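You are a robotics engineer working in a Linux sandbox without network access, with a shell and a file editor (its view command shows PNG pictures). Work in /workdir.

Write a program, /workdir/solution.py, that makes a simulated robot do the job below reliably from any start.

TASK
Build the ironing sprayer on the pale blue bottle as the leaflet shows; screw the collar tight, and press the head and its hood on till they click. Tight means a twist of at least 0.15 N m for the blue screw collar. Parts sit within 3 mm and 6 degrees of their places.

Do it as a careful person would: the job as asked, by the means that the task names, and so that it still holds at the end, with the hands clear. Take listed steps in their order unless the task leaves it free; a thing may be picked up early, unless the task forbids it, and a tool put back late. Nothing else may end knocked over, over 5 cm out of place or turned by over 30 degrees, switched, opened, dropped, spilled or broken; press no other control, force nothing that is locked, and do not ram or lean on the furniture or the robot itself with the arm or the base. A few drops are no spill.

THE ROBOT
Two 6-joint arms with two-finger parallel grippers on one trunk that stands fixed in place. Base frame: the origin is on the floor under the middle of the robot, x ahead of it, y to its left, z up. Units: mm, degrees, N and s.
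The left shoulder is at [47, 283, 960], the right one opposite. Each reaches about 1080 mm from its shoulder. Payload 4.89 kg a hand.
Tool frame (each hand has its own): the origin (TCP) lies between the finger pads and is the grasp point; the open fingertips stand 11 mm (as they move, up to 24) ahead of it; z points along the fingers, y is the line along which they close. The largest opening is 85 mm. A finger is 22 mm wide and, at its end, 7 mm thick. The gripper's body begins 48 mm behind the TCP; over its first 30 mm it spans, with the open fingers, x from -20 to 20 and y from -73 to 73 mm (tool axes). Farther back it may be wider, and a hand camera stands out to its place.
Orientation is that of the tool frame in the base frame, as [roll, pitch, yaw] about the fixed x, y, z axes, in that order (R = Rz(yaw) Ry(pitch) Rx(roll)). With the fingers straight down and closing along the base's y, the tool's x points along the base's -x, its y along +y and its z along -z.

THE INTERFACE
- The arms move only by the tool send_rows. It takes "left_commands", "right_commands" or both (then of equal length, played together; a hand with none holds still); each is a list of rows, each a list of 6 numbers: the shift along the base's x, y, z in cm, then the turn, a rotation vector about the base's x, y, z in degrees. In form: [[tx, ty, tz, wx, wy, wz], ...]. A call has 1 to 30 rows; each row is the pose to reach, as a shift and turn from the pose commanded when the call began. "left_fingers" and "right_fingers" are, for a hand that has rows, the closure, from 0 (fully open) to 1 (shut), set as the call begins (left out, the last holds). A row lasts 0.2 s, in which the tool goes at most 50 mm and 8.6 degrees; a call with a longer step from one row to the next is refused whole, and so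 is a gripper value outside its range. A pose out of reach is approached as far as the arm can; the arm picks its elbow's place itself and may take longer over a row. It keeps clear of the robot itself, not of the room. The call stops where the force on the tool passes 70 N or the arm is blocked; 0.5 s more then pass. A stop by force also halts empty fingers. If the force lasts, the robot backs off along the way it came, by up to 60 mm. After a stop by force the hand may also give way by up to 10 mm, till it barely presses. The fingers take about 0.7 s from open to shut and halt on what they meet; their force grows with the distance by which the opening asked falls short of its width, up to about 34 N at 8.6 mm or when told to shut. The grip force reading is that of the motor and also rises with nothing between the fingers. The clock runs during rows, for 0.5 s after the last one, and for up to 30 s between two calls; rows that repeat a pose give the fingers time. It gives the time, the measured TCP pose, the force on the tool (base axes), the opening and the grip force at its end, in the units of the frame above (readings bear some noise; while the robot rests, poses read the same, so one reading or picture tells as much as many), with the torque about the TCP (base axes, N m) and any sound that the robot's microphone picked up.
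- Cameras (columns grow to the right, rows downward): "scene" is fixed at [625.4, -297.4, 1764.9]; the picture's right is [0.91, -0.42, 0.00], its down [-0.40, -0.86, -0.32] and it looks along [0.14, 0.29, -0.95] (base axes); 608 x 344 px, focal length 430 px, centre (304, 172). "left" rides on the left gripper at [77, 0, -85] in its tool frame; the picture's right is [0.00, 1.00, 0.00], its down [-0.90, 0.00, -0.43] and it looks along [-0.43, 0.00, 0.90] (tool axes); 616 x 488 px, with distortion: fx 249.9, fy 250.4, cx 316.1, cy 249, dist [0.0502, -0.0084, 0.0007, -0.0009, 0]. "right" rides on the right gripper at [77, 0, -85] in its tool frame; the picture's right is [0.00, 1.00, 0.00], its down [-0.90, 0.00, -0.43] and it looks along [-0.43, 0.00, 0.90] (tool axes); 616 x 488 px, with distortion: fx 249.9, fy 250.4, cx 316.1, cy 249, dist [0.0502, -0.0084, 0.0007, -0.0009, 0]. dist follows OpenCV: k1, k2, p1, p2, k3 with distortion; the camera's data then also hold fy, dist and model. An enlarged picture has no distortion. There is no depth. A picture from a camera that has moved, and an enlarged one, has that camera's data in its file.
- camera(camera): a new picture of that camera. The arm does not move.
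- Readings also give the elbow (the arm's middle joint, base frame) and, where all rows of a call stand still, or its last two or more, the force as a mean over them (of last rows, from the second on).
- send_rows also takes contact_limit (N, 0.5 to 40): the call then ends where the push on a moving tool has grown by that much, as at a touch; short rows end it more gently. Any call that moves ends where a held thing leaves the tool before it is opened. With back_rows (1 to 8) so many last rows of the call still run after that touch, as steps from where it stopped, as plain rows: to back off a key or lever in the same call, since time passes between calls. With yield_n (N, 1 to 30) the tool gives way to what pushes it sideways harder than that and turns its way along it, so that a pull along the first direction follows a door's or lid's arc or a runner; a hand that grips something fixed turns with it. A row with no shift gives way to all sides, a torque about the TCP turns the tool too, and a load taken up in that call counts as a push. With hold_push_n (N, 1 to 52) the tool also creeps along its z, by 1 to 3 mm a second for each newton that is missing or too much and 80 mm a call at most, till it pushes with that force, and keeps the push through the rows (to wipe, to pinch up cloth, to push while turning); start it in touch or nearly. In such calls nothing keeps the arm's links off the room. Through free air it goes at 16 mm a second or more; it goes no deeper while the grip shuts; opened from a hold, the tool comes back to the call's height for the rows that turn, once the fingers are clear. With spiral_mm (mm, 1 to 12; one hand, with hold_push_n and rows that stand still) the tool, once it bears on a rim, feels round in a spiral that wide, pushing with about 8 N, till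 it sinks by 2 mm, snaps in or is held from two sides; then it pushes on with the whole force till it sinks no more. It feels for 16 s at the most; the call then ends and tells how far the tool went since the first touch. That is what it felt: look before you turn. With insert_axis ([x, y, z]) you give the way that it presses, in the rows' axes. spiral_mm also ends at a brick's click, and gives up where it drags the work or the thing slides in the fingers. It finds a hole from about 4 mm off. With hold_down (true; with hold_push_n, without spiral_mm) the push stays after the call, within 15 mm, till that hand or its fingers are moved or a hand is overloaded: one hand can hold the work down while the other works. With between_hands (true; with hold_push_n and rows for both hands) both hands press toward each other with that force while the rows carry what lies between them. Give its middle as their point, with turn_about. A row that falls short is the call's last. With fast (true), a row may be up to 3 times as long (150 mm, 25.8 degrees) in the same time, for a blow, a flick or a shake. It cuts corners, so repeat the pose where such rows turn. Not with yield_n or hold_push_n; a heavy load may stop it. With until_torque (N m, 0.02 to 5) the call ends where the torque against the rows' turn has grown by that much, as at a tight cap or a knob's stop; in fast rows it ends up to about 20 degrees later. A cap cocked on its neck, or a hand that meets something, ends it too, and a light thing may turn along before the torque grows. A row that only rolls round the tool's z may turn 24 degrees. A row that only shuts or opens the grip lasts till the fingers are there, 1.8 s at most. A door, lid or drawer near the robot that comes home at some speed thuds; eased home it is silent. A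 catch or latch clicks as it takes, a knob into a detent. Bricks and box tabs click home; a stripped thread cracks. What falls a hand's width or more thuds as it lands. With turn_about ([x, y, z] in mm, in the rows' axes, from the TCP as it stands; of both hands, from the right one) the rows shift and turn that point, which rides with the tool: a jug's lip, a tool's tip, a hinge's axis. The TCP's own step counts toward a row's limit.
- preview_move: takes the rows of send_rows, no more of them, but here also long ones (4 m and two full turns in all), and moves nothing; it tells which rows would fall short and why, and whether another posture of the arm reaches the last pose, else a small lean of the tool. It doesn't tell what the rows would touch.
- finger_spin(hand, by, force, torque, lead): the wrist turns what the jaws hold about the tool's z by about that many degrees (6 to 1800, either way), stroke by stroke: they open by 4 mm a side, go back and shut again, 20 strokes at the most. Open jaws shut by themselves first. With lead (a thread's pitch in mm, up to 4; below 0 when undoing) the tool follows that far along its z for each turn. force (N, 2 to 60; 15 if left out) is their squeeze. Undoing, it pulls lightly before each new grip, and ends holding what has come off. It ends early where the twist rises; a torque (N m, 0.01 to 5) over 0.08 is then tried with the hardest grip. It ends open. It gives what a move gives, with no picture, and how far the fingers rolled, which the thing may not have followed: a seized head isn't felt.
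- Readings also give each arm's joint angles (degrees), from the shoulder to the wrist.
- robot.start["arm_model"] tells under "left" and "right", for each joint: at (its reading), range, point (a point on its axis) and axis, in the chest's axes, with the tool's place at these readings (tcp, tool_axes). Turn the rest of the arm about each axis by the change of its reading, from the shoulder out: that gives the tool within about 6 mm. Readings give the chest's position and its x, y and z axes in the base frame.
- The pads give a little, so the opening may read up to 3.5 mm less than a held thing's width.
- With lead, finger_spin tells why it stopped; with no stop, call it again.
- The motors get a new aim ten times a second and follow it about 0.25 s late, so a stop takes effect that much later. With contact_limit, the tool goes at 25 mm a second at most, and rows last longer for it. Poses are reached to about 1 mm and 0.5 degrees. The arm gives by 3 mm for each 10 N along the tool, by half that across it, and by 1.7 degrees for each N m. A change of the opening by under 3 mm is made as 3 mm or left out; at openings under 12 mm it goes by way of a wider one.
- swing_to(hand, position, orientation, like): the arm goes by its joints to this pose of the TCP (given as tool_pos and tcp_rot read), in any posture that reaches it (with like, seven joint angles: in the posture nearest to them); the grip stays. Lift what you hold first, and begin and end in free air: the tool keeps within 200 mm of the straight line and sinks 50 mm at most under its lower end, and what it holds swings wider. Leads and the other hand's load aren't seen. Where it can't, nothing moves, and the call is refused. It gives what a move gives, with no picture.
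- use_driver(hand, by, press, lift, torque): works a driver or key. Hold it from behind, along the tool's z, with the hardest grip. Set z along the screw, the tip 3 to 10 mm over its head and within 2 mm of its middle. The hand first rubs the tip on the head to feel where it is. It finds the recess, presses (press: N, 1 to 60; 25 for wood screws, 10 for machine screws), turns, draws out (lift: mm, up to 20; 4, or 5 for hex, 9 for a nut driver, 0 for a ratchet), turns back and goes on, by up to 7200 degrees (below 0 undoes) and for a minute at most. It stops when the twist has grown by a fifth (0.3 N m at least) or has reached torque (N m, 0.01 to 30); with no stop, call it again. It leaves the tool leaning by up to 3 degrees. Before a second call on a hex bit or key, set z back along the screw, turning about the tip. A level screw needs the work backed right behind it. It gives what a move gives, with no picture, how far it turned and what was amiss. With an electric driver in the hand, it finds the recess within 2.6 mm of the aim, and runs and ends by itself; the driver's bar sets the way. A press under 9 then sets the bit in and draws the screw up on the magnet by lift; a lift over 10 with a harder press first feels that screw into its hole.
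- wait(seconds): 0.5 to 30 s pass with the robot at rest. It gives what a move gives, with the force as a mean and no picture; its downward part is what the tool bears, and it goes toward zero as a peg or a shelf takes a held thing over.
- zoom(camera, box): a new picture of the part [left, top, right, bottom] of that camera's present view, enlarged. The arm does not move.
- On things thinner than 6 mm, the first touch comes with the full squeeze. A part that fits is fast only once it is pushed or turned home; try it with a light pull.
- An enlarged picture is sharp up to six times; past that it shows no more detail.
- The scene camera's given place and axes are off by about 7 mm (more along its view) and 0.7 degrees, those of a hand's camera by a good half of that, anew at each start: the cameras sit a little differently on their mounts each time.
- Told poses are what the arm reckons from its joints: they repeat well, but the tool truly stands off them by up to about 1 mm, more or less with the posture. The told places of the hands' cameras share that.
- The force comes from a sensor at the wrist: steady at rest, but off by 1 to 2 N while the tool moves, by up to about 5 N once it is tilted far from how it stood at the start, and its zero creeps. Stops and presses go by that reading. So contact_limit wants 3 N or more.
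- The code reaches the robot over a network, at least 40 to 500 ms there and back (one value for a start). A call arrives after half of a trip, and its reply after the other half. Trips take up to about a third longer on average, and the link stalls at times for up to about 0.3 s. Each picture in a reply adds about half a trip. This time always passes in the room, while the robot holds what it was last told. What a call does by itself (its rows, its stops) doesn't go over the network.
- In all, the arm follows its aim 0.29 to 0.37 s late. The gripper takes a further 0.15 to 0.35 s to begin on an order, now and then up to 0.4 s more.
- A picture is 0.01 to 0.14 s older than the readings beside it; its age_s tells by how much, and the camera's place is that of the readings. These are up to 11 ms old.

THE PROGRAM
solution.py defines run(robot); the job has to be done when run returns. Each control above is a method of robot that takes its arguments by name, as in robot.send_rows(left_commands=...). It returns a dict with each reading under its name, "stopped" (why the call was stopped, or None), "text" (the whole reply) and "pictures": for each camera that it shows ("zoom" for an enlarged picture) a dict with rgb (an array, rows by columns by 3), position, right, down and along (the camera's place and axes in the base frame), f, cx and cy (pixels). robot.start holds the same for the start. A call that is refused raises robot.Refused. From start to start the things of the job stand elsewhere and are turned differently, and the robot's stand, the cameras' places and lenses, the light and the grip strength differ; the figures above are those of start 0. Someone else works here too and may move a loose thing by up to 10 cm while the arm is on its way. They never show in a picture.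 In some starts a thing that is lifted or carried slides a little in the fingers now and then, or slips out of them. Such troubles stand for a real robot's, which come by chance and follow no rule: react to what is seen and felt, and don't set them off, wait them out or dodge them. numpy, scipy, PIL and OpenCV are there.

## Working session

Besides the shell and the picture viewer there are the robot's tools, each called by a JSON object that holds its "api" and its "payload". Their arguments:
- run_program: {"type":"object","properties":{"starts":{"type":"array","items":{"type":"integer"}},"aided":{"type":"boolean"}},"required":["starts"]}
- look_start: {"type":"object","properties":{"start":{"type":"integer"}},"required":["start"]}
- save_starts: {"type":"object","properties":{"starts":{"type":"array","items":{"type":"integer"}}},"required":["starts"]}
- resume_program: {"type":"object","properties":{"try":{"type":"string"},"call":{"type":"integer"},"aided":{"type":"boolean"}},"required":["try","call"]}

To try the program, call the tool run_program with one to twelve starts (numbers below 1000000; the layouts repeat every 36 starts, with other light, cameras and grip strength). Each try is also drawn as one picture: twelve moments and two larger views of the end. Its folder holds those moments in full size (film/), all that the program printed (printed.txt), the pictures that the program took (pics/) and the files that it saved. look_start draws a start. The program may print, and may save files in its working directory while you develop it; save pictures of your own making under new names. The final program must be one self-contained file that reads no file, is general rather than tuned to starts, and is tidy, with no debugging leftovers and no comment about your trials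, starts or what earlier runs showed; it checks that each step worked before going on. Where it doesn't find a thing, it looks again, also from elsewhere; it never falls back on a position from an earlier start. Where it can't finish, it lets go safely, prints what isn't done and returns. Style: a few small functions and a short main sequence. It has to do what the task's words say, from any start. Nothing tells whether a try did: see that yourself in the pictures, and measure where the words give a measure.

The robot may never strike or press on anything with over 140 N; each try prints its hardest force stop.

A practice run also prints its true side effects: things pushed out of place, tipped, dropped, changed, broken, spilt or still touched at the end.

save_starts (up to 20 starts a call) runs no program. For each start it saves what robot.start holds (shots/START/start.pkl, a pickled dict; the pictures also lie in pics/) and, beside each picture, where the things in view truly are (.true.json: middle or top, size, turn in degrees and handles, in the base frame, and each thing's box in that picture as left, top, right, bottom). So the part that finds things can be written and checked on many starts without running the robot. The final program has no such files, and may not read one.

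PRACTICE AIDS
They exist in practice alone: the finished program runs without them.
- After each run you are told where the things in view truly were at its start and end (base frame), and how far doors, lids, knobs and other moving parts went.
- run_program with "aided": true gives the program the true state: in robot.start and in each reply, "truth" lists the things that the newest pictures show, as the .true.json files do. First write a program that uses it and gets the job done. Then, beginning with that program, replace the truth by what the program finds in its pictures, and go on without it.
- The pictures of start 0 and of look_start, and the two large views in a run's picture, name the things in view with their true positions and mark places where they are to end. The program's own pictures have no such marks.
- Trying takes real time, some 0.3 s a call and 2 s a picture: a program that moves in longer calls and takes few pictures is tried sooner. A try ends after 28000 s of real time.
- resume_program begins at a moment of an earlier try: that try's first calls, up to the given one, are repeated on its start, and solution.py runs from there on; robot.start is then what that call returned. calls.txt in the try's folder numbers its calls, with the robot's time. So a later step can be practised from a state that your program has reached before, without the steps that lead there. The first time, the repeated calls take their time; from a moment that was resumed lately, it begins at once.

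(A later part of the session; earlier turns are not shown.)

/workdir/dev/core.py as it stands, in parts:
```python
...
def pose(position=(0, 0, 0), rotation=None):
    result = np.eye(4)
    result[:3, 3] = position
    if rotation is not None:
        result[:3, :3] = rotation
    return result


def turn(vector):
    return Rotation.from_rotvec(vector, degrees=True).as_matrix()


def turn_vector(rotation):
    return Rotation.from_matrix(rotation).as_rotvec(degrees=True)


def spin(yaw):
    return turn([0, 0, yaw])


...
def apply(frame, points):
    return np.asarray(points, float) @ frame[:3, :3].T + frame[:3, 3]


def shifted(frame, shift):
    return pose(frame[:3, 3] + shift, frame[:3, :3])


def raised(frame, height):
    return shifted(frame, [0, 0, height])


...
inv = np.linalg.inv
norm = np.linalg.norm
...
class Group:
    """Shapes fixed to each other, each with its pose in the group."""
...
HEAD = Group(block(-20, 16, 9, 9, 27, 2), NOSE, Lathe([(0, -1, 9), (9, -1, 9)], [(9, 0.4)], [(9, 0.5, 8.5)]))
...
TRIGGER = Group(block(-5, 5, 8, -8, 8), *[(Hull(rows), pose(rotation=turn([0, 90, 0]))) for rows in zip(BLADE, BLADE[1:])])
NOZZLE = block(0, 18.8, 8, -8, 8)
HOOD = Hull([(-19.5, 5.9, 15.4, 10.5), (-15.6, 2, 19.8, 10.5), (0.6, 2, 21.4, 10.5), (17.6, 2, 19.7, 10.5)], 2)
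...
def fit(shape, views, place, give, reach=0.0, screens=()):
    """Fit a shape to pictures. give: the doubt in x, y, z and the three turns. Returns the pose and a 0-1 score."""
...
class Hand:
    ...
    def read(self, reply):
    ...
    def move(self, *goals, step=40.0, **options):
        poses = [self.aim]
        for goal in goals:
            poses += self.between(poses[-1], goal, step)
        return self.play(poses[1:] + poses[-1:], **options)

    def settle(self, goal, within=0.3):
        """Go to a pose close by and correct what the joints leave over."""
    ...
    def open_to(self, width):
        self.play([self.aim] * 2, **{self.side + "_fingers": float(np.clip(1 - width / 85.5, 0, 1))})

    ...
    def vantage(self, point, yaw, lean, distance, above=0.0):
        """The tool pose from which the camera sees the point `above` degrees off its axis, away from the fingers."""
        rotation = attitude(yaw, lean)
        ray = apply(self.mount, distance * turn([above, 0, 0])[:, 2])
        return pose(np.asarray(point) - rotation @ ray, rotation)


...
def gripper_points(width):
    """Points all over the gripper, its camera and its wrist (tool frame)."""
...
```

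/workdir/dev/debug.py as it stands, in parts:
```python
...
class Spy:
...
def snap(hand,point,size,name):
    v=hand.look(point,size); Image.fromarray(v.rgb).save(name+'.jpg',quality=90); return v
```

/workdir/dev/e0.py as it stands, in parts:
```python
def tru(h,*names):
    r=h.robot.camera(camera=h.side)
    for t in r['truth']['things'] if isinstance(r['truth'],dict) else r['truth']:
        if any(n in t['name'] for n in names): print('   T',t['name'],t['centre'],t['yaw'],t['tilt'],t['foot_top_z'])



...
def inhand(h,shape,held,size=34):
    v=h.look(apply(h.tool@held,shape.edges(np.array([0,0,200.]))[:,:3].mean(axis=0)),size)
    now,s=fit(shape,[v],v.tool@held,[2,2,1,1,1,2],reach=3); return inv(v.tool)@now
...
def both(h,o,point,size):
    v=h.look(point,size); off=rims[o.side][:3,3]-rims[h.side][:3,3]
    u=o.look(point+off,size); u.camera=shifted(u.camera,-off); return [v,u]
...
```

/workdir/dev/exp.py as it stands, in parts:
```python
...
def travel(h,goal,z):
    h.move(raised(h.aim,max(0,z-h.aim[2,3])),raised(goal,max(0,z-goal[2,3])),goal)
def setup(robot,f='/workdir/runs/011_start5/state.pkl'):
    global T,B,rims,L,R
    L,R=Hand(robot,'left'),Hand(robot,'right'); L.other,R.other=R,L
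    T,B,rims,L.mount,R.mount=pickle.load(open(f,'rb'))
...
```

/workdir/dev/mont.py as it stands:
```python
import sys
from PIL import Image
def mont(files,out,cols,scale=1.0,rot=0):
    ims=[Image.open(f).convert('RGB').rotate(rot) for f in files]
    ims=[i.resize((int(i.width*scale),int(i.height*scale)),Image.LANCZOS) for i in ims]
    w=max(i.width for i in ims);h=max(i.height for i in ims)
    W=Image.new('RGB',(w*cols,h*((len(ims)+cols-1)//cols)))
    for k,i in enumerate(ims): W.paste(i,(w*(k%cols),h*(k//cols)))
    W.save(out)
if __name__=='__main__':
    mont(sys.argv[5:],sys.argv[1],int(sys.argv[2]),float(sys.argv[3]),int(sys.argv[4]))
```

```bash
cd /workdir && cat dev/debug.py dev/exp.py dev/e0.py dev/e1.py
```

```text
# ======== DEV ========
import pickle, os, time, inspect
from PIL import Image
np.set_printoptions(precision=2, suppress=True, linewidth=170)
_fit=fit; _n=[0]; CALLS=[0]
def shape_name(s): return next((k for k,v in globals().items() if v is s and k.isupper()),'grp')
def overlay(shape,view,place,screens=()):
    im=np.ascontiguousarray((255*(view.rgb/255.)**.8).astype('u1'))
    _,px,_=view.outline(shape,place,screens)
    for p in px: cv2.circle(im,(int(round(p[0]*8)),int(round(p[1]*8))),8,(255,0,255),-1,cv2.LINE_AA,3)
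    return im
def fit(shape,views,place,give,reach=0.0,screens=()):
    out,score=_fit(shape,views,place,give,reach,screens)
    _n[0]+=1; name=f'fit{_n[0]:03d}_{shape_name(shape)}'
    if SAVE:
        for k,v in enumerate(views):
            im=overlay(shape,v,out,screens); cv2.putText(im,f'{name} {score:.2f}',(5,20),0,.7,(255,255,0),2)
            Image.fromarray(im).save(f'{name}_{k}.jpg',quality=90)
    print(f'  {name} by {inspect.stack()[1].function}: {out[:3,3]} d={out[:3,3]-place[:3,3]} up={np.degrees(out[:2,2])} yaw={heading(out[:3,0]):.1f} score {score:.2f}')
    return out,score
SAVE=True
class Spy:
    def __init__(s,robot): s._r=robot; s.start=robot.start; s.Refused=robot.Refused
    def __getattr__(s,k):
        f=getattr(s._r,k)
        def g(**kw):
            CALLS[0]+=1; r=f(**kw)
            extra=[l for l in r['text'].split('\n') if not l.startswith(('t:','left_','right_','chest','left joints','right joints')) and k not in('zoom','camera')]
            if extra: print(f'  [{CALLS[0]} {k} t={r.get("t")}]',' | '.join(extra)[:400])
            return r
        return g
def snap(hand,point,size,name):
    v=hand.look(point,size); Image.fromarray(v.rgb).save(name+'.jpg',quality=90); return v
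FIXTURES=[(0,0,39,0,28),(0,0,17,12,85),(0,0,0,29,102),(0,0,0,19,150),(-120,110,0,11,14),(-120,175,0,15,23),(-120,240,0,8.5,40),(-15,120,0,4,15),(-15,185,0,4,11),(-15,250,0,11,6),(-120,-110,0,6,13),(-120,-269,0,8,24),(-10,-137.5,9,0,76),(-10,-205,9,0,14)]
# shape, foot, radius, height, grip width, low, ahead, sink
P={'seal':(SEAL,8,14,9,27.8,2.5,1.8),'barrel':(BARREL,0,14,52,27.8,45.5,1.8),'tube':(TUBE,0,7,80,13.1,69,2.6),'ball':(BALL,15.7,5,8.6,8.6,0,1.5),
   'spring':(SPRING,0,7,24,12.6,13,3),'piston':(PISTON,0,7,46,7.2,31,4),'bush':(BUSH,8,14,8,27.8,1.5,1.8),
   'collar':(COLLAR,0,18,21.5,35.8,3,2),'head':(HEAD,14,32,27),'hood':(HOOD,0,23,23),'trigger':(TRIGGER,17,10,55),'nozzle':(NOZZLE,14,12,16)}
def grip_pose(at,yaw,width,low,ahead,lean=35):
    R=attitude(yaw,lean)
    return pose(at+[0,0,low]+ahead*spin(yaw)[:,0]-R@[-11,0,fingertip(width)],R)
def home(h): return pose([500,310*h.sign,1080],attitude(-50*h.sign,-20))
def travel(h,goal,z):
    h.move(raised(h.aim,max(0,z-h.aim[2,3])),raised(goal,max(0,z-goal[2,3])),goal)
def setup(robot,f='/workdir/runs/011_start5/state.pkl'):
    global T,B,rims,L,R
    L,R=Hand(robot,'left'),Hand(robot,'right'); L.other,R.other=R,L
    T,B,rims,L.mount,R.mount=pickle.load(open(f,'rb'))
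def obstacles(skip):
    o=[(B[0]+x,B[1]+y,h,r,762+t) for x,y,h,r,t in FIXTURES]
    o=[q for q in o if norm(np.array(q[:2])-T[skip][:2])>12]
    return o+[(*T[n][:2],0,P[n][2],762+P[n][1]+P[n][3]) for n in T if n in P and n!=skip]
def watch(o,rim,size=40,up=0):
    o.move(o.vantage(rim[:3,3]+[0,0,20],-70*o.sign,-35,280))
def do(name,mouth,h,sq=3):
    print('=====',name,CALLS)
    shape,foot,_,height,w,low,ahead=P[name]; o=h.other
    dz=rims[h.side][2,3]-886.5
    at=np.array([*T[name][:2],762+foot+dz]); rim=rims[h.side]
    y0=heading(rim[:3,3]-h.base)+h.sign*(165+10)
    pts=np.vstack([gripper_points(w+12),gripper_points(w)]); best=[]
    for yaw in np.arange(-180,180,5.):
        g=grip_pose(at,yaw,w,low,ahead)
        if h.reaches(g): c=clearance(apply(g,pts),obstacles(name)); best.append((min(c,10)-.01*abs(h.yaw(g)-y0),yaw,c))
    _,yaw,c=max(best); print('yaw',yaw,'clear',c,'place yaw',y0,h.posture(grip_pose(rim[:3,3],y0,w,low,ahead))[2])
    g=grip_pose(at,yaw,w,low,ahead)
    h.open_to(w+20)
    travel(h,raised(g,35+height-low),990)
    v=h.look(at+[0,0,height],20)
    seen,s=fit(shape,[v],pose(at),[3,3,0,0,0,0],reach=5)
    g=grip_pose(seen[:3,3],yaw,w,low,ahead)
    h.open_to(w+12)
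    h.move(raised(g,15)); h.settle(g); print('at grip',h.tool[:3,3]-g[:3,3],h.force)
    h.open_to(w-sq); print('width',h.width,h.reply[h.side+'_grasp_force'],h.force)
    held=inv(h.tool)@seen
    h.move(raised(h.aim,45),step=15)
    over=grip_pose(rim[:3,3]+[0,0,mouth+10],y0,w,low,ahead)
    side=shifted(over,38*spin(y0)[:,0])
    travel(h,side,max(990,over[2,3]+40)); print('width',h.width)
    watch(o,rim)
    v=h.look(rim[:3,3]+[0,0,min(mouth,20)],24)
    rim2,s=fit(NECK if name=='seal' else SEAL if name=='barrel' else BUSH if name=='collar' else BARREL,[v],raised(rim,{'seal':0,'barrel':-6,'collar':1}.get(name,-46)),[2,2,2,0,0,0],reach=3,screens=[(shape,h.tool@held)])
    if name in('bush','collar'):
        rim2,s=fit(PISTON,[v],raised(rim,mouth-46),[2,2,2,0,0,0],reach=3,screens=[(shape,h.tool@held),(BARREL,rim2)])
    v=h.look(apply(h.tool@held,[0,0,height]),16)
    now,s=fit(shape,[v],v.tool@held,[2,2,1,0,0,0],reach=3); held=inv(v.tool)@now
    goal=pose([*rim2[:2,3],rim[2,3]+mouth+4],(over@held)[:3,:3])@inv(held)
    h.move(raised(goal,6)); h.settle(goal)
    u=o.look(apply(h.tool@held,[0,0,height/2-8]),height/2+20)
    off=rims[o.side][:3,3]-rim[:3,3]
    u.camera=shifted(u.camera,-off)
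    fit(shape,[u],h.tool@held,[1,1,2,2,2,0],reach=3)
    F0=h.force
    top={'seal':0,'barrel':3}.get(name,6)
    end=raised(goal,({'bush':5.5,'collar':-8}[name] if name in('bush','collar') else top+1-low)-(mouth+4))
    if name=='bush': end=raised(end,0)
    st=h.move(end,step=3,contact_limit=3.5); print('down',st,h.tool[:3,3]-end[:3,3],h.force-F0,'part z',(h.tool@held)[2,3]-rim[2,3])
    snap(o,rim[:3,3]+[0,0,10],30,f'{name}_down')
    h.open_to(w+10)
    snap(o,rim[:3,3]+[0,0,10],30,f'{name}_open')
    h.move(raised(h.aim,50),step=20)
    snap(h,rim[:3,3]+[0,0,5],20,f'{name}_top')
    o.move(home(o)); del T[name]
def tru(h,*names):
    r=h.robot.camera(camera=h.side)
    for t in r['truth']['things'] if isinstance(r['truth'],dict) else r['truth']:
        if any(n in t['name'] for n in names): print('   T',t['name'],t['centre'],t['yaw'],t['tilt'],t['foot_top_z'])



def pinch(point,width,lean,yaw=180,depth=9):
    R=attitude(yaw,lean); return pose(np.array(point)-R@[0,0,fingertip(width)-depth],R)
def take(h,shape,guess,grip,w,sq,hover=45,opening=14):
    h.open_to(w+24)
    travel(h,raised(guess@grip,hover),1000)
    v=h.look(apply(guess,shape.edges(np.array([0,0,200.]))[:,:3].mean(axis=0)),34)
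    seen,s=fit(shape,[v],guess,[3,3,0,0,0,3],reach=5)
    h.open_to(w+opening)
    h.move(raised(seen@grip,15)); h.settle(seen@grip); print('at grip',h.tool[:3,3]-(seen@grip)[:3,3],h.force)
    h.open_to(w-sq); print('width',h.width,h.reply[h.side+'_grasp_force'],h.force)
    return inv(h.tool)@seen
def inhand(h,shape,held,size=34):
    v=h.look(apply(h.tool@held,shape.edges(np.array([0,0,200.]))[:,:3].mean(axis=0)),size)
    now,s=fit(shape,[v],v.tool@held,[2,2,1,1,1,2],reach=3); return inv(v.tool)@now
POST=block(-23.5,-5.5,9,-63,12.5)
def corner(point,width,lean,yaw=180):
    R=attitude(yaw,lean); return pose(np.array(point)-R@[-11,0,fingertip(width)],R)
def both(h,o,point,size):
    v=h.look(point,size); off=rims[o.side][:3,3]-rims[h.side][:3,3]
    u=o.look(point+off,size); u.camera=shifted(u.camera,-off); return [v,u]
def slide(h,o,shape,held,head,start,end,name):
    for k in range(2):
        goal=head@pose([start+(2 if k==0 else 0),0,18])@inv(held)
        if k==0: h.move(raised(goal,25))
        h.settle(goal)
        vs=both(h,o,apply(head,[28,0,14]),42)
        head,s=fit(HEAD,vs,head,[1,1,1,2,2,3],reach=3 if k==0 else 0,screens=[(shape,h.tool@held)])
        now,s=fit(shape,vs,h.tool@held,[1,1,1,2,2,1],reach=2 if k==0 else 0,screens=[(HEAD,head)])
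        held=inv(h.tool)@now; rel=inv(head)@now; print('rel',rel[:3,3],turn_vector(rel[:3,:3]))
    h.settle(head@pose([start,0,18])@inv(held))
    F0=h.force
    for x in np.r_[np.arange(start-3,end,-3),end,end-2,end-4,end-6]:
        st=h.move(head@pose([x,0,18])@inv(held),step=1.5)
        F=head[:3,:3].T@(h.force-F0)
        print(x,st,(inv(head)@h.tool@held)[:3,3],F); tru(o,'spray head',name,'bottle')
        snap(o,apply(head,[20,0,10]),45,f's{name}{int(100-x)}')
        if norm(F)>9: break
    return head,held
def run(robot):
    robot=Spy(robot); setup(robot)
    h=R; rim=rims['right']; o=L; dz=rim[2,3]-886.5
    g0=pinch([0,0,14],25,0)
    h.move(raised(h.aim,40))
    held=take(h,HOOD,pose([808.5,-236,762+dz],spin(219.4)),g0,25,4,hover=40)
    spot=pose([740,-300,762+dz],spin(40))
    h.move(raised(h.aim,25)); h.move(raised(spot@inv(held),25)); print(h.move(raised(spot@inv(held),-1),contact_limit=3))
    h.open_to(45); h.move(raised(h.aim,40))
    g=pinch([-1,0,14],25,35)
    held=take(h,HOOD,spot,g,25,8,hover=40)
    h.move(raised(h.aim,30),step=15); held=inhand(h,HOOD,held,28)
    head=pose([786,1.7,rim[2,3]+26.4],spin(40)@turn([0,5.7,0]))
    o.move(o.vantage(apply(head,[0,0,22]),-50,-55,170,5))
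    travel(h,shifted(head@pose([-3.7,0,40])@inv(held),-45*head[:3,0]),1020)
    FULL=Group(HEAD,(TRIGGER,pose([21.2,0,17.8])),(NOZZLE,pose([26.3,0,17.8])))
    head,s=fit(FULL,both(h,o,apply(head,[8,0,18]),42),head,[1,1,1,2,2,3],reach=3,screens=[(HOOD,h.tool@held)])
    G=lambda z,x=-4.2: head@pose([x,0,z])@inv(held)
    h.move(G(36)); h.settle(G(31))
    vs=both(h,o,apply(head,[0,0,32]),36)
    now,s=fit(HOOD,vs,h.tool@held,[1,1,1,2,2,1],reach=2,screens=[(FULL,head)]); held=inv(h.tool)@now
    h.settle(G(29)); F0=h.force
    for z in range(27,-14,-2):
        st=h.move(G(z),step=2)
        print(z,(inv(head)@h.tool@held)[:3,3],head[:3,:3].T@(h.force-F0)); tru(o,'spray head','hood','piston')
        if z%4==3: snap(o,apply(head,[0,0,22]),45,f'd{50-z}')
        if norm(h.force-F0)>25 or 'heard' in h.reply['text']: break
    h.open_to(40); h.move(raised(h.aim,45)); tru(o,'spray head','hood','piston','nozzle','trigger')
    vs=both(h,o,apply(head,[8,0,18]),42)
    head,s=fit(FULL,vs,head,[1,1,1,2,2,3],reach=3,screens=[(HOOD,head@pose([-3.7,0,8]))])
    now,s=fit(HOOD,vs,head@pose([-3.7,0,8]),[1,1,2,2,2,1],reach=3); print((inv(head)@now)[:3,3],turn_vector((inv(head)@now)[:3,:3]))
    print(CALLS)
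```

```bash
cd /workdir && sed -n 640,720p runs/024_start5/calls.txt | cut -c1-220; cat runs/024_start5/printed.txt | cut -c1-200 | head -120
```

```text
640 993.2 s zoom
641 998.4 s send_rows
642 1001.6 s send_rows
643 1001.8 s zoom
644 1002.0 s camera
645 1002.2 s camera
646 1003.7 s send_rows
647 1005.3 s send_rows
648 1010.5 s send_rows
649 1013.0 s send_rows
650 1013.2 s zoom
651 1015.0 s send_rows
652 1016.2 s send_rows
653 1017.5 s send_rows
654 1018.7 s send_rows
655 1019.8 s send_rows
656 1021.0 s send_rows
657 1022.5 s send_rows
658 1023.7 s send_rows
659 1028.8 s send_rows
660 1030.2 s send_rows
661 1032.3 s send_rows
662 1034.0 s send_rows
663 1035.4 s send_rows
664 1037.1 s send_rows
665 1041.1 s send_rows
666 1041.3 s zoom
667 1043.0 s send_rows
668 1044.2 s send_rows
669 1045.6 s send_rows
670 1046.7 s send_rows
671 1047.9 s send_rows
672 1049.0 s send_rows
673 1051.4 s send_rows
674 1053.0 s send_rows
675 1053.1 s zoom
676 1055.1 s send_rows
677 1058.8 s send_rows
678 1059.0 s zoom
679 1059.2 s zoom
680 1061.7 s send_rows
681 1062.8 s send_rows
682 1064.0 s send_rows
683 1065.1 s send_rows
684 1066.3 s send_rows
685 1066.4 s zoom
686 1066.7 s zoom
687 1068.2 s send_rows
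688 1069.3 s send_rows
689 1070.5 s send_rows
690 1071.6 s send_rows
691 1073.5 s send_rows
692 1073.7 s camera
693 1073.9 s zoom
694 1075.2 s send_rows
695 1075.3 s camera
696 1076.6 s send_rows
697 1076.7 s camera
698 1077.0 s zoom
699 1078.5 s send_rows
700 1078.6 s camera
701 1079.9 s send_rows
702 1080.0 s camera
703 1080.3 s zoom
704 1081.7 s send_rows
705 1081.9 s camera
706 1083.1 s send_rows
707 1083.3 s camera
708 1083.6 s zoom
709 1084.8 s send_rows
710 1085.0 s camera
711 1086.4 s send_rows
712 1086.6 s camera
713 1086.8 s zoom
714 1088.0 s send_rows
715 1088.2 s camera
716 1089.5 s send_rows
717 1089.6 s camera
718 1089.9 s zoom
719 1091.4 s send_rows
720 1091.5 s camera
  fit001_HOOD by take: [ 808.59 -236.13  763.09] d=[ 0.09 -0.13  0.  ] up=[0. 0.] yaw=-140.6 score 0.91
at grip [0.41 0.63 0.04] [-0.9  0.7  0.1]
width 25.2 14.5 [-0.9  0.9  0.1]
  [16 send_rows t=1032.3] stopped in row 2 (right hand): the force on the tool changed by as much as was asked; the commanded pose now lies on the row's line, as far along as the tool got
stopped in row 2 (right hand): the force on the tool changed by as much as was asked; the commanded pose now lies on the row's line, as far along as the tool got
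  fit002_HOOD by take: [ 739.33 -300.63  763.09] d=[-0.67 -0.63  0.  ] up=[0. 0.] yaw=40.4 score 1.00
at grip [-0.09 -0.43 -0.04] [-1.   1.7  0.7]
width 25.2 30.6 [-0.9  1.5  0.7]
  fit003_HOOD by inhand: [ 738.96 -300.79  793.32] d=[-0.09 -0.12 -0.44] up=[0.62 0.1 ] yaw=39.7 score 0.96
  fit004_grp by run: [785.93   0.71 914.15] d=[-0.07 -0.99  0.16] up=[4.42 3.81] yaw=40.1 score 0.72
  fit005_HOOD by run: [785.4    0.68 946.98] d=[0.23 0.45 0.82] up=[4.83 1.26] yaw=41.0 score 0.23
27 [-5.47 -0.99 33.88] [ 2.12  2.75 -7.02]
   T green pump piston [786.0, 1.0, 900.0] -85.0 3 [876.0, 923.0]
   T white spray head [796.0, 9.0, 926.0] -140.0 6 [909.0, 942.0]
   T blue head hood [786.0, -1.0, 958.0] -139.0 6 [945.0, 972.0]
25 [-5.91 -1.57 33.03] [ 2.3   2.85 -5.39]
   T green pump piston [786.0, 1.0, 900.0] -85.0 3 [876.0, 923.0]
   T white spray head [796.0, 9.0, 926.0] -140.0 6 [909.0, 942.0]
   T blue head hood [786.0, -1.0, 957.0] -139.0 7 [944.0, 971.0]
23 [-5.61 -1.12 31.96] [ 1.68  2.46 -3.85]
   T green pump piston [786.0, 1.0, 900.0] -85.0 3 [876.0, 923.0]
   T white spray head [796.0, 9.0, 926.0] -140.0 6 [909.0, 942.0]
   T blue head hood [786.0, -1.0, 956.0] -139.0 6 [943.0, 970.0]
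21 [-6.1  -1.55 30.61] [ 1.71  2.75 -2.94]
   T green pump piston [786.0, 1.0, 900.0] -85.0 3 [876.0, 923.0]
   T white spray head [796.0, 9.0, 926.0] -140.0 6 [909.0, 942.0]
   T blue head hood [786.0, -2.0, 955.0] -139.0 6 [942.0, 969.0]
19 [-6.39 -1.05 29.58] [ 1.97  1.72 -1.2 ]
   T green pump piston [786.0, 1.0, 900.0] -85.0 3 [876.0, 923.0]
   T white spray head [796.0, 9.0, 926.0] -140.0 6 [909.0, 942.0]
   T blue head hood [785.0, -1.0, 954.0] -139.0 6 [940.0, 968.0]
17 [-6.11 -1.56 28.7 ] [0.42 1.81 0.65]
   T green pump piston [786.0, 1.0, 900.0] -85.0 3 [876.0, 923.0]
   T white spray head [796.0, 9.0, 926.0] -140.0 6 [909.0, 942.0]
   T blue head hood [785.0, -2.0, 953.0] -139.0 6 [940.0, 967.0]
15 [-6.07 -1.02 27.62] [-0.28  0.92  2.69]
   T green pump piston [786.0, 1.0, 900.0] -85.0 3 [876.0, 923.0]
   T white spray head [796.0, 9.0, 926.0] -140.0 6 [909.0, 942.0]
   T blue head hood [785.0, -1.0, 952.0] -139.0 6 [938.0, 966.0]
13 [-6.09 -1.41 26.81] [-0.47  1.76  3.77]
   T green pump piston [786.0, 0.0, 900.0] -85.0 3 [876.0, 923.0]
   T white spray head [796.0, 8.0, 926.0] -140.0 6 [909.0, 942.0]
   T blue head hood [785.0, -2.0, 951.0] -139.0 6 [938.0, 965.0]
11 [-6.86 -1.34 25.22] [0.03 1.18 5.63]
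   T green pump piston [786.0, 0.0, 900.0] -84.0 3 [876.0, 923.0]
   T white spray head [796.0, 8.0, 926.0] -139.0 6 [909.0, 942.0]
   T blue head hood [785.0, -2.0, 950.0] -139.0 6 [936.0, 964.0]
9 [-6.34 -0.9  24.68] [-0.79  0.98  6.86]
   T green pump piston [786.0, 0.0, 900.0] -84.0 3 [876.0, 923.0]
   T white spray head [796.0, 8.0, 926.0] -139.0 6 [909.0, 942.0]
   T blue head hood [785.0, -2.0, 949.0] -139.0 6 [935.0, 963.0]
7 [-6.85 -1.33 23.12] [-0.94  1.41  9.35]
   T green pump piston [786.0, 0.0, 900.0] -84.0 3 [876.0, 923.0]
   T white spray head [796.0, 8.0, 926.0] -139.0 6 [909.0, 942.0]
   T blue head hood [784.0, -3.0, 948.0] -139.0 6 [934.0, 961.0]
5 [-6.99 -1.11 22.2 ] [-0.96  1.2  10.46]
   T green pump piston [786.0, 0.0, 900.0] -84.0 3 [876.0, 923.0]
   T white spray head [796.0, 8.0, 926.0] -139.0 6 [909.0, 942.0]
   T blue head hood [784.0, -2.0, 947.0] -139.0 6 [933.0, 961.0]
3 [-6.57 -0.89 21.25] [-1.77  0.94 12.28]
   T green pump piston [786.0, 0.0, 900.0] -84.0 3 [876.0, 923.0]
   T white spray head [796.0, 9.0, 926.0] -139.0 6 [909.0, 942.0]
   T blue head hood [784.0, -2.0, 946.0] -139.0 6 [932.0, 960.0]
1 [-6.48 -0.86 20.36] [-1.94  0.58 13.57]
   T green pump piston [786.0, 0.0, 900.0] -84.0 3 [876.0, 923.0]
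   T white spray head [796.0, 9.0, 926.0] -139.0 6 [909.0, 942.0]
   T blue head hood [784.0, -2.0, 945.0] -139.0 6 [931.0, 958.0]
-1 [-6.81 -0.87 18.82] [-2.2   0.5  15.46]
   T green pump piston [786.0, 0.0, 900.0] -84.0 3 [876.0, 923.0]
   T white spray head [796.0, 8.0, 926.0] -139.0 6 [909.0, 942.0]
   T blue head hood [784.0, -3.0, 943.0] -139.0 6 [930.0, 957.0]
-3 [-6.93 -1.   17.3 ] [-2.42  0.78 17.35]
   T green pump piston [786.0, 0.0, 900.0] -84.0 3 [876.0, 923.0]
   T white spray head [796.0, 8.0, 926.0] -139.0 6 [909.0, 942.0]
   T blue head hood [784.0, -3.0, 942.0] -139.0 6 [928.0, 956.0]
-5 [-7.13 -0.98 16.48] [-2.41  0.51 18.95]
   T green pump piston [786.0, 0.0, 900.0] -84.0 3 [876.0, 923.0]
   T white spray head [796.0, 8.0, 926.0] -139.0 6 [909.0, 942.0]
   T blue head hood [783.0, -3.0, 941.0] -139.0 6 [927.0, 955.0]
-7 [-7.08 -0.88 15.28] [-2.52  0.02 21.05]
   T green pump piston [786.0, 0.0, 900.0] -84.0 3 [876.0, 923.0]
   T white spray head [796.0, 8.0, 926.0] -139.0 6 [909.0, 942.0]
   T blue head hood [783.0, -3.0, 940.0] -139.0 6 [926.0, 954.0]
-9 [-6.69 -1.09 14.41] [-2.38 -0.32 22.07]
   T green pump piston [786.0, 0.0, 900.0] -84.0 3 [876.0, 923.0]
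   T white spray head [796.0, 8.0, 926.0] -139.0 6 [909.0, 942.0]
   T blue head hood [783.0, -3.0, 939.0] -139.0 6 [925.0, 953.0]
-11 [-6.91 -0.73 13.3 ] [-2.43 -0.81 23.67]
   T green pump piston [786.0, 0.0, 900.0] -84.0 3 [876.0, 923.0]
   T white spray head [796.0, 9.0, 926.0] -139.0 6 [909.0, 942.0]
   T blue head hood [783.0, -3.0, 938.0] -139.0 6 [924.0, 951.0]
-13 [-7.44 -1.24 11.75] [-1.56 -2.08 23.96]
   T green pump piston [786.0, 0.0, 900.0] -84.0 3 [876.0, 923.0]
   T white spray head [796.0, 8.0, 926.0] -139.0 6 [909.0, 942.0]
   T blue head hood [783.0, -4.0, 936.0] -139.0 6 [923.0, 950.0]
   T green pump piston [786.0, 1.0, 900.0] -84.0 3 [876.0, 923.0]
   T blue trigger [805.0, 17.0, 909.0] -139.0 6 [881.0, 937.0]
   T red spray nozzle [815.0, 26.0, 927.0] -138.0 6 [918.0, 936.0]
   T white spray head [796.0, 9.0, 926.0] -139.0 6 [909.0, 942.0]
   T blue head hood [783.0, -3.0, 936.0] -139.0 6 [922.0, 949.0]
  fit006_grp by run: [786.18   0.49 914.95] d=[ 0.24 -0.22  0.8 ] up=[5.59 3.01] yaw=41.9 score 0.26
  fit007_HOOD by run: [784.71  -1.69 923.2 ] d=[ 0.49 -0.14 -0.1 ] up=[3.83 3.04] yaw=41.8 score 0.19
[-3.42 -0.43  7.94] [-1.2  -1.3  -0.02]
[103]
```

```bash
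cd /workdir && python - <<'E'
s=open('dev/core.py').read()
old='''    def read(self, reply):
        rotation = Rotation.from_euler("xyz", reply[self.side + "_tcp_rot"], degrees=True).as_matrix()
        self.tool = pose(reply[self.side + "_tool_pos"], rotation)
        self.force = np.array(reply[self.side + "_force"])
        self.torque = np.array(reply[self.side + "_torque"])
        self.width = reply[self.side + "_grip_width"]
        self.reply = reply
        return reply
'''
assert old in s
E
cat > dev/e1.py <<'E'
def run(robot):
    robot=Spy(robot); setup(robot)
    h=R; rim=rims['right']; o=L; dz=rim[2,3]-886.5
    h.open_to(17)
    held=inv(h.tool)@pose([739,-300.8,793.3],spin(39.7))
    held=inhand(h,HOOD,held,28)
    head=pose([786,1.7,rim[2,3]+26.4],spin(40)@turn([0,5.7,0]))
    o.move(o.vantage(apply(head,[0,0,22]),-50,-55,290,5))
    travel(h,shifted(head@pose([-3.7,0,40])@inv(held),-45*head[:3,0]),1020)
    print('clear',min(norm(apply(o.tool,gripper_points(85))[::7,None]-apply(head@pose([-3.7,0,8])@inv(held),gripper_points(25))[::7],axis=-1).ravel()))
    FULL=Group(HEAD,(TRIGGER,pose([21.2,0,17.8])),(NOZZLE,pose([26.3,0,17.8])))
    head,s=fit(FULL,both(h,o,apply(head,[8,0,18]),42),head,[1,1,1,2,2,3],reach=3,screens=[(HOOD,h.tool@held)])
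    G=lambda z,x=-3.7: head@pose([x,0,z])@inv(held)
    h.move(G(36)); h.settle(G(31))
    vs=both(h,o,apply(head,[0,0,32]),36)
    now,s=fit(HOOD,vs,h.tool@held,[1,1,1,2,2,1],reach=2,screens=[(FULL,head)]); held=inv(h.tool)@now
    h.settle(G(29)); F0=h.force
    for z in range(27,-14,-2):
        st=h.move(G(z),step=2)
        print(z,(inv(head)@h.tool@held)[:3,3],head[:3,:3].T@(h.force-F0)); tru(o,'spray head','hood')
        if z%4==3: snap(o,apply(head,[0,0,22]),45,f'd{50-z}')
        if norm(h.force-F0)>25 or 'heard' in h.reply['text']: break
    h.open_to(40); h.move(raised(h.aim,45)); tru(o,'spray head','hood','piston','nozzle','trigger')
    vs=both(h,o,apply(head,[8,0,18]),42)
    head,s=fit(FULL,vs,head,[1,1,1,2,2,3],reach=3,screens=[(HOOD,head@pose([-3.7,0,8]))])
    now,s=fit(HOOD,vs,head@pose([-3.7,0,8]),[1,1,2,2,2,1],reach=3); print((inv(head)@now)[:3,3],turn_vector((inv(head)@now)[:3,:3]))
    print(CALLS)
E
cat dev/core.py dev/debug.py dev/exp.py dev/e0.py dev/e1.py > solution.py
```

```text
(no output)
```

{"api": "resume_program", "payload": {"try": "024_start5", "call": 674, "aided": true}}

```text
start 5: the program ran to its end; ended at 1107 s after 65 calls; force stops 0; side effects: none; picture: runs/025_start5/film.png
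truly, at the start (base frame, mm): black neck seal middle [665.0, 110.0, 774.0], turned -90.0 degrees; white pump barrel middle [606.0, 134.0, 788.0], turned 65.0 degrees; long dip tube middle [665.0, 240.0, 802.0], turned -90.0 degrees; steel valve ball middle [770.0, 120.0, 782.0], turned -90.0 degrees; steel return spring middle [713.0, -14.0, 774.0], turned 129.0 degrees; green pump piston middle [701.0, 133.0, 785.0], turned -85.0 degrees; yellow guide bush middle [665.0, -110.0, 774.0], turned -90.0 degrees; blue trigger middle [775.0, -119.0, 806.0], turned -90.0 degrees; red spray nozzle middle [775.0, -205.0, 784.0], turned -90.0 degrees; blue screw collar middle [644.0, -177.0, 773.0], turned -105.0 degrees; white spray head middle [665.0, -259.0, 789.0], turned -90.0 degrees; blue head hood middle [792.0, -311.0, 773.0], turned 38.0 degrees; pale blue sprayer bottle middle [785.0, 0.0, 824.0], turned -90.0 degrees
truly, at the end (base frame, mm): green pump piston middle [786.0, 1.0, 900.0], turned -85.0 degrees; yellow guide bush middle [786.0, 0.0, 892.0], turned -87.0 degrees; blue trigger middle [807.0, 18.0, 910.0], turned -140.0 degrees; red spray nozzle middle [818.0, 29.0, 929.0], turned -139.0 degrees; blue screw collar middle [785.0, 0.0, 888.0], turned -177.0 degrees; white spray head middle [795.0, 9.0, 926.0], turned -140.0 degrees; blue head hood middle [784.0, -1.0, 934.0], turned -140.0 degrees; pale blue sprayer bottle middle [785.0, 0.0, 824.0], turned -89.0 degrees; sprayer work board middle [740.0, 0.0, 794.0], turned -90.0 degrees; sprayer leaflet middle [1110.0, 0.0, 883.0], turned -90.0 degrees
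4] [-5.39  0.19  7.09]
   T white spray head [798.0, 10.0, 931.0] -140.0 20 [908.0, 955.0]
   T blue head hood [786.0, 0.0, 943.0] -140.0 6 [930.0, 957.0]
13 [-2.77  0.01 13.12] [-0.33  0.4   0.07]
   T white spray head [798.0, 11.0, 927.0] -139.0 3 [912.0, 942.0]
   T blue head hood [786.0, 1.0, 938.0] -140.0 6 [924.0, 952.0]
11 [-2.74  0.08 11.23] [-0.28  1.04  1.18]
   T white spray head [797.0, 10.0, 927.0] -140.0 5 [910.0, 943.0]
   T blue head hood [786.0, 1.0, 936.0] -140.0 6 [923.0, 950.0]
9 [-2.7   0.15 10.54] [-1.3   0.75  3.69]
   T white spray head [797.0, 10.0, 926.0] -140.0 6 [909.0, 943.0]
   T blue head hood [786.0, 1.0, 936.0] -140.0 6 [922.0, 949.0]
7 [-3.04  0.06 10.22] [-2.03  0.69  6.63]
   T white spray head [797.0, 10.0, 926.0] -140.0 6 [909.0, 942.0]
   T blue head hood [786.0, 1.0, 935.0] -140.0 6 [922.0, 949.0]
5 [-3.18 -0.02 10.01] [-2.07  0.83  8.24]
   T white spray head [797.0, 10.0, 926.0] -140.0 6 [909.0, 942.0]
   T blue head hood [786.0, 1.0, 935.0] -140.0 5 [921.0, 949.0]
3 [-2.99 -0.26  9.54] [-2.37  0.46 10.82]
   T white spray head [797.0, 10.0, 925.0] -140.0 5 [909.0, 942.0]
   T blue head hood [786.0, 1.0, 935.0] -140.0 5 [921.0, 948.0]
1 [-2.77 -0.46  9.19] [-2.57  0.58 12.61]
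   T white spray head [797.0, 10.0, 925.0] -140.0 5 [909.0, 941.0]
   T blue head hood [786.0, 0.0, 934.0] -140.0 5 [921.0, 948.0]
-1 [-2.44 -0.41  8.95] [-2.85  0.5  16.1 ]
   T white spray head [798.0, 10.0, 925.0] -140.0 5 [908.0, 941.0]
   T blue head hood [787.0, 1.0, 934.0] -140.0 5 [921.0, 947.0]
-3 [-2.18 -0.31  8.89] [-3.27  0.68 19.27]
   T white spray head [798.0, 10.0, 924.0] -140.0 5 [908.0, 941.0]
   T blue head hood [787.0, 1.0, 934.0] -140.0 5 [920.0, 947.0]
  [58 send_rows t=1101.7] heard: snap
-5 [-2.59 -0.25  7.76] [-3.29 -0.45 21.78]
   T white spray head [798.0, 10.0, 924.0] -140.0 5 [908.0, 941.0]
   T blue head hood [786.0, 1.0, 933.0] -140.0 5 [919.0, 946.0]
   T green pump piston [786.0, 1.0, 900.0] -85.0 3 [876.0, 923.0]
   T blue trigger [807.0, 18.0, 910.0] -140.0 3 [882.0, 938.0]
   T red spray nozzle [818.0, 29.0, 929.0] -139.0 9 [919.0, 938.0]
   T white spray head [795.0, 9.0, 926.0] -140.0 3 [911.0, 941.0]
   T blue head hood [784.0, -1.0, 934.0] -140.0 3 [921.0, 947.0]
  fit004_grp by run: [788.84   2.77 914.56] d=[2.28 1.73 0.56] up=[4.44 3.67] yaw=41.9 score 0.22
  fit005_HOOD by run: [783.92  -0.5  923.26] d=[-2.8  -1.32  0.37] up=[3.03 3.01] yaw=40.9 score 0.47
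[-6.69  0.89  8.07] [-0.44 -1.5  -1.07]
[65]
```

```bash
cd /workdir && cat runs/025_start5/printed.txt | cut -c1-200 | head -50; ls runs/025_start5; python dev/mont.py /tmp/m.png 4 0.65 0 runs/025_start5/d*.jpg runs/025_start5/fit005*.jpg
```

```text
  fit001_HOOD by inhand: [ 738.76 -300.9   792.98] d=[-0.17 -0.05 -0.28] up=[0.65 0.16] yaw=39.7 score 0.93
clear 87.52210660324883
  fit002_grp by run: [786.56   1.04 913.99] d=[ 0.56 -0.66 -0.  ] up=[4.24 4.08] yaw=40.1 score 0.89
  fit003_HOOD by run: [786.05   1.2  944.94] d=[-0.19  0.3   0.03] up=[4.94 2.86] yaw=40.3 score 0.86
27 [-3.61 -0.18 26.91] [-0.23 -0.09  0.28]
   T white spray head [796.0, 8.0, 926.0] -140.0 5 [910.0, 942.0]
   T blue head hood [787.0, 2.0, 952.0] -140.0 6 [938.0, 966.0]
25 [-3.89  0.34 25.77] [-0.73  0.01  2.24]
   T white spray head [796.0, 9.0, 927.0] -140.0 2 [913.0, 941.0]
   T blue head hood [786.0, 1.0, 951.0] -140.0 6 [937.0, 964.0]
23 [-3.81 -0.2  24.26] [-1.03  0.41  3.42]
   T white spray head [797.0, 9.0, 929.0] -140.0 6 [912.0, 945.0]
   T blue head hood [787.0, 1.0, 949.0] -140.0 6 [935.0, 963.0]
21 [-4.13 -0.02 22.42] [-2.28  0.1   3.99]
   T white spray head [797.0, 9.0, 930.0] -140.0 11 [910.0, 949.0]
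   T blue head hood [786.0, 1.0, 947.0] -140.0 6 [934.0, 961.0]
19 [-3.98  0.49 21.23] [-3.25 -0.34  4.79]
   T white spray head [798.0, 10.0, 930.0] -140.0 14 [910.0, 951.0]
   T blue head hood [786.0, 1.0, 946.0] -140.0 6 [932.0, 960.0]
17 [-3.58  0.17 19.66] [-4.34 -0.5   6.49]
   T white spray head [799.0, 11.0, 931.0] -140.0 18 [909.0, 953.0]
   T blue head hood [786.0, 1.0, 945.0] -140.0 6 [931.0, 958.0]
15 [-4.65 -0.45 18.14] [-5.39  0.19  7.09]
   T white spray head [798.0, 10.0, 931.0] -140.0 20 [908.0, 955.0]
   T blue head hood [786.0, 0.0, 943.0] -140.0 6 [930.0, 957.0]
13 [-2.77  0.01 13.12] [-0.33  0.4   0.07]
   T white spray head [798.0, 11.0, 927.0] -139.0 3 [912.0, 942.0]
   T blue head hood [786.0, 1.0, 938.0] -140.0 6 [924.0, 952.0]
11 [-2.74  0.08 11.23] [-0.28  1.04  1.18]
   T white spray head [797.0, 10.0, 927.0] -140.0 5 [910.0, 943.0]
   T blue head hood [786.0, 1.0, 936.0] -140.0 6 [923.0, 950.0]
9 [-2.7   0.15 10.54] [-1.3   0.75  3.69]
   T white spray head [797.0, 10.0, 926.0] -140.0 6 [909.0, 943.0]
   T blue head hood [786.0, 1.0, 936.0] -140.0 6 [922.0, 949.0]
7 [-3.04  0.06 10.22] [-2.03  0.69  6.63]
   T white spray head [797.0, 10.0, 926.0] -140.0 6 [909.0, 942.0]
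   T blue head hood [786.0, 1.0, 935.0] -140.0 6 [922.0, 949.0]
5 [-3.18 -0.02 10.01] [-2.07  0.83  8.24]
   T white spray head [797.0, 10.0, 926.0] -140.0 6 [909.0, 942.0]
   T blue head hood [786.0, 1.0, 935.0] -140.0 5 [921.0, 949.0]
3 [-2.99 -0.26  9.54] [-2.37  0.46 10.82]
   T white spray head [797.0, 10.0, 925.0] -140.0 5 [909.0, 942.0]
   T blue head hood [786.0, 1.0, 935.0] -140.0 5 [921.0, 948.0]
1 [-2.77 -0.46  9.19] [-2.57  0.58 12.61]
   T white spray head [797.0, 10.0, 925.0] -140.0 5 [909.0, 941.0]
   T blue head hood [786.0, 0.0, 934.0] -140.0 5 [921.0, 948.0]
-1 [-2.44 -0.41  8.95] [-2.85  0.5  16.1 ]
   T white spray head [798.0, 10.0, 925.0] -140.0 5 [908.0, 941.0]
   T blue head hood [787.0, 1.0, 934.0] -140.0 5 [921.0, 947.0]
-3 [-2.18 -0.31  8.89] [-3.27  0.68 19.27]
calls.txt
d23.jpg
d27.jpg
d31.jpg
d35.jpg
d39.jpg
d43.jpg
d47.jpg
d51.jpg
d55.jpg
film
film.png
fit001_HOOD_0.jpg
fit002_grp_0.jpg
fit002_grp_1.jpg
fit003_HOOD_0.jpg
fit003_HOOD_1.jpg
fit004_grp_0.jpg
fit004_grp_1.jpg
fit005_HOOD_0.jpg
fit005_HOOD_1.jpg
pics
printed.txt
solution.py
```

View /tmp/m.png

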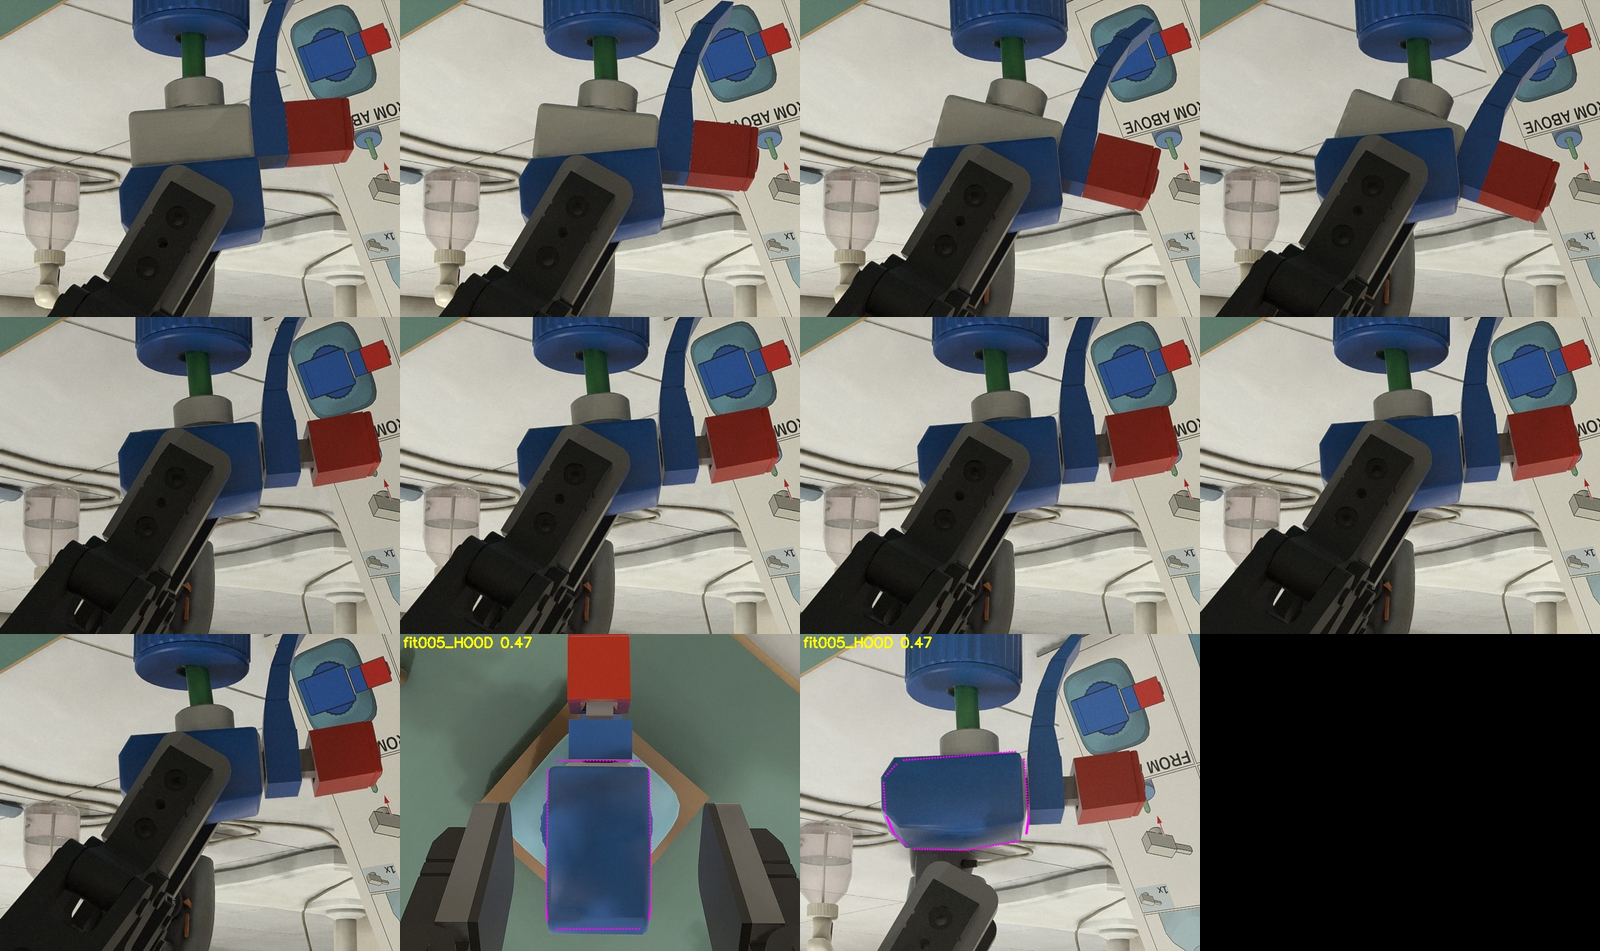

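```bash
cd /workdir && python - <<'E'
s=open('dev/e1.py').read()
a=s.index("    h.settle(G(29))")
s=s[:a]+'''    h.settle(G(29,-5.8)); F0=h.force
    for z in range(27,-14,-2):
        st=h.move(G(z,-5.8 if z>16 else -4.8 if z>14 else -3.7),step=2)
        print(z,(inv(head)@h.tool@held)[:3,3],head[:3,:3].T@(h.force-F0)); tru(o,'spray head','hood')
        if z%4==3: snap(o,apply(head,[0,0,22]),45,f'd{50-z}')
        if norm(h.force-F0)>30 or 'heard' in h.reply['text']: break
    for z in (8,10,12,14,16,18,12,8):
        h.move(G(z),step=3)
        print(z,(inv(head)@h.tool@held)[:3,3],head[:3,:3].T@(h.force-F0)); tru(o,'spray head','hood','piston','bottle')
        snap(o,apply(head,[0,0,10]),60,f'u{z+10}')
    h.open_to(40); h.move(raised(h.aim,45)); tru(o,'spray head','hood','piston','nozzle','trigger')
    vs=both(h,o,apply(head,[8,0,18]),42)
    head,s=fit(FULL,vs,head,[1,1,1,2,2,3],reach=3,screens=[(HOOD,head@pose([-3.7,0,8]))])
    now,s=fit(HOOD,vs,head@pose([-3.7,0,8]),[1,1,2,2,2,1],reach=3); print((inv(head)@now)[:3,3],turn_vector((inv(head)@now)[:3,:3]))
    print(CALLS)
'''
open('dev/e1.py','w').write(s)
E
cat dev/core.py dev/debug.py dev/exp.py dev/e0.py dev/e1.py > solution.py
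```

```text
(no output)
```

{"api": "resume_program", "payload": {"try": "024_start5", "call": 674, "aided": true}}

```text
start 5: the program ran to its end; ended at 1115 s after 83 calls; force stops 0; side effects: none; picture: runs/026_start5/film.png
truly, at the start (base frame, mm): black neck seal middle [665.0, 110.0, 774.0], turned -90.0 degrees; white pump barrel middle [606.0, 134.0, 788.0], turned 65.0 degrees; long dip tube middle [665.0, 240.0, 802.0], turned -90.0 degrees; steel valve ball middle [770.0, 120.0, 782.0], turned -90.0 degrees; steel return spring middle [713.0, -14.0, 774.0], turned 129.0 degrees; green pump piston middle [701.0, 133.0, 785.0], turned -85.0 degrees; yellow guide bush middle [665.0, -110.0, 774.0], turned -90.0 degrees; blue trigger middle [775.0, -119.0, 806.0], turned -90.0 degrees; red spray nozzle middle [775.0, -205.0, 784.0], turned -90.0 degrees; blue screw collar middle [644.0, -177.0, 773.0], turned -105.0 degrees; white spray head middle [665.0, -259.0, 789.0], turned -90.0 degrees; blue head hood middle [792.0, -311.0, 773.0], turned 38.0 degrees; pale blue sprayer bottle middle [785.0, 0.0, 824.0], turned -90.0 degrees
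truly, at the end (base frame, mm): green pump piston middle [785.0, 0.0, 900.0], turned -85.0 degrees; yellow guide bush middle [785.0, -1.0, 892.0], turned -88.0 degrees; blue trigger middle [805.0, 17.0, 910.0], turned -139.0 degrees; red spray nozzle middle [815.0, 25.0, 928.0], turned -139.0 degrees; blue screw collar middle [785.0, -1.0, 888.0], turned -178.0 degrees; white spray head middle [795.0, 8.0, 926.0], turned -140.0 degrees; blue head hood middle [783.0, -2.0, 934.0], turned -140.0 degrees; pale blue sprayer bottle middle [785.0, -1.0, 824.0], turned -90.0 degrees; sprayer work board middle [740.0, 0.0, 794.0], turned -90.0 degrees; sprayer leaflet middle [1110.0, 0.0, 883.0], turned -90.0 degrees
ttle [786.0, 1.0, 825.0] -90.0 1 [762.0, 888.0]
12 [-2.72  1.34 11.28] [ 0.58  1.11 -1.74]
   T green pump piston [787.0, 2.0, 902.0] -84.0 4 [879.0, 926.0]
   T white spray head [796.0, 11.0, 928.0] -140.0 6 [911.0, 945.0]
   T blue head hood [785.0, 2.0, 937.0] -140.0 6 [923.0, 950.0]
   T pale blue sprayer bottle [785.0, 0.0, 825.0] -90.0 1 [762.0, 889.0]
14 [-3.    1.53 13.17] [ 0.32  0.8  -1.67]
   T green pump piston [787.0, 2.0, 904.0] -84.0 4 [880.0, 928.0]
   T white spray head [796.0, 11.0, 930.0] -140.0 6 [913.0, 947.0]
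   T blue head hood [785.0, 2.0, 938.0] -140.0 6 [925.0, 952.0]
   T pale blue sprayer bottle [785.0, 0.0, 827.0] -90.0 1 [764.0, 890.0]
16 [-2.58  0.8  15.41] [ 0.57  0.75 -1.95]
   T green pump piston [788.0, 2.0, 907.0] -84.0 4 [883.0, 930.0]
   T white spray head [797.0, 11.0, 932.0] -140.0 6 [916.0, 949.0]
   T blue head hood [786.0, 1.0, 941.0] -140.0 6 [927.0, 955.0]
   T pale blue sprayer bottle [786.0, 0.0, 829.0] -90.0 2 [766.0, 893.0]
18 [-2.58  0.81 17.23] [ 0.63  0.54 -1.74]
   T green pump piston [788.0, 2.0, 908.0] -84.0 4 [885.0, 932.0]
   T white spray head [797.0, 11.0, 934.0] -140.0 6 [917.0, 951.0]
   T blue head hood [786.0, 1.0, 943.0] -140.0 6 [929.0, 956.0]
   T pale blue sprayer bottle [786.0, 0.0, 831.0] -90.0 2 [767.0, 895.0]
12 [-3.02  0.81 11.15] [ 0.61  0.48 -0.74]
   T green pump piston [787.0, 1.0, 902.0] -84.0 4 [879.0, 926.0]
   T white spray head [797.0, 10.0, 928.0] -140.0 6 [911.0, 945.0]
   T blue head hood [785.0, 1.0, 937.0] -140.0 6 [923.0, 950.0]
   T pale blue sprayer bottle [785.0, 0.0, 825.0] -90.0 1 [762.0, 888.0]
8 [-3.11  0.94  9.23] [-1.02  0.91  2.21]
   T green pump piston [787.0, 1.0, 900.0] -84.0 4 [877.0, 924.0]
   T white spray head [796.0, 10.0, 926.0] -140.0 6 [909.0, 943.0]
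   T blue head hood [785.0, 1.0, 935.0] -140.0 6 [921.0, 948.0]
   T pale blue sprayer bottle [785.0, 0.0, 825.0] -90.0 1 [762.0, 888.0]
   T green pump piston [785.0, 0.0, 900.0] -85.0 3 [876.0, 923.0]
   T blue trigger [805.0, 17.0, 910.0] -139.0 4 [881.0, 938.0]
   T red spray nozzle [815.0, 25.0, 928.0] -139.0 4 [919.0, 937.0]
   T white spray head [795.0, 8.0, 926.0] -140.0 4 [910.0, 942.0]
   T blue head hood [783.0, -2.0, 934.0] -140.0 4 [921.0, 947.0]
  fit004_grp by run: [785.86   0.66 914.93] d=[-0.51  0.19  0.47] up=[3.86 3.7 ] yaw=40.3 score 0.56
  fit005_HOOD by run: [782.57  -2.35 923.52] d=[-1.03 -1.14  0.28] up=[2.7  2.83] yaw=40.6 score 0.85
[-5.24 -0.21  8.14] [-0.09 -1.46  0.31]
[83]
```

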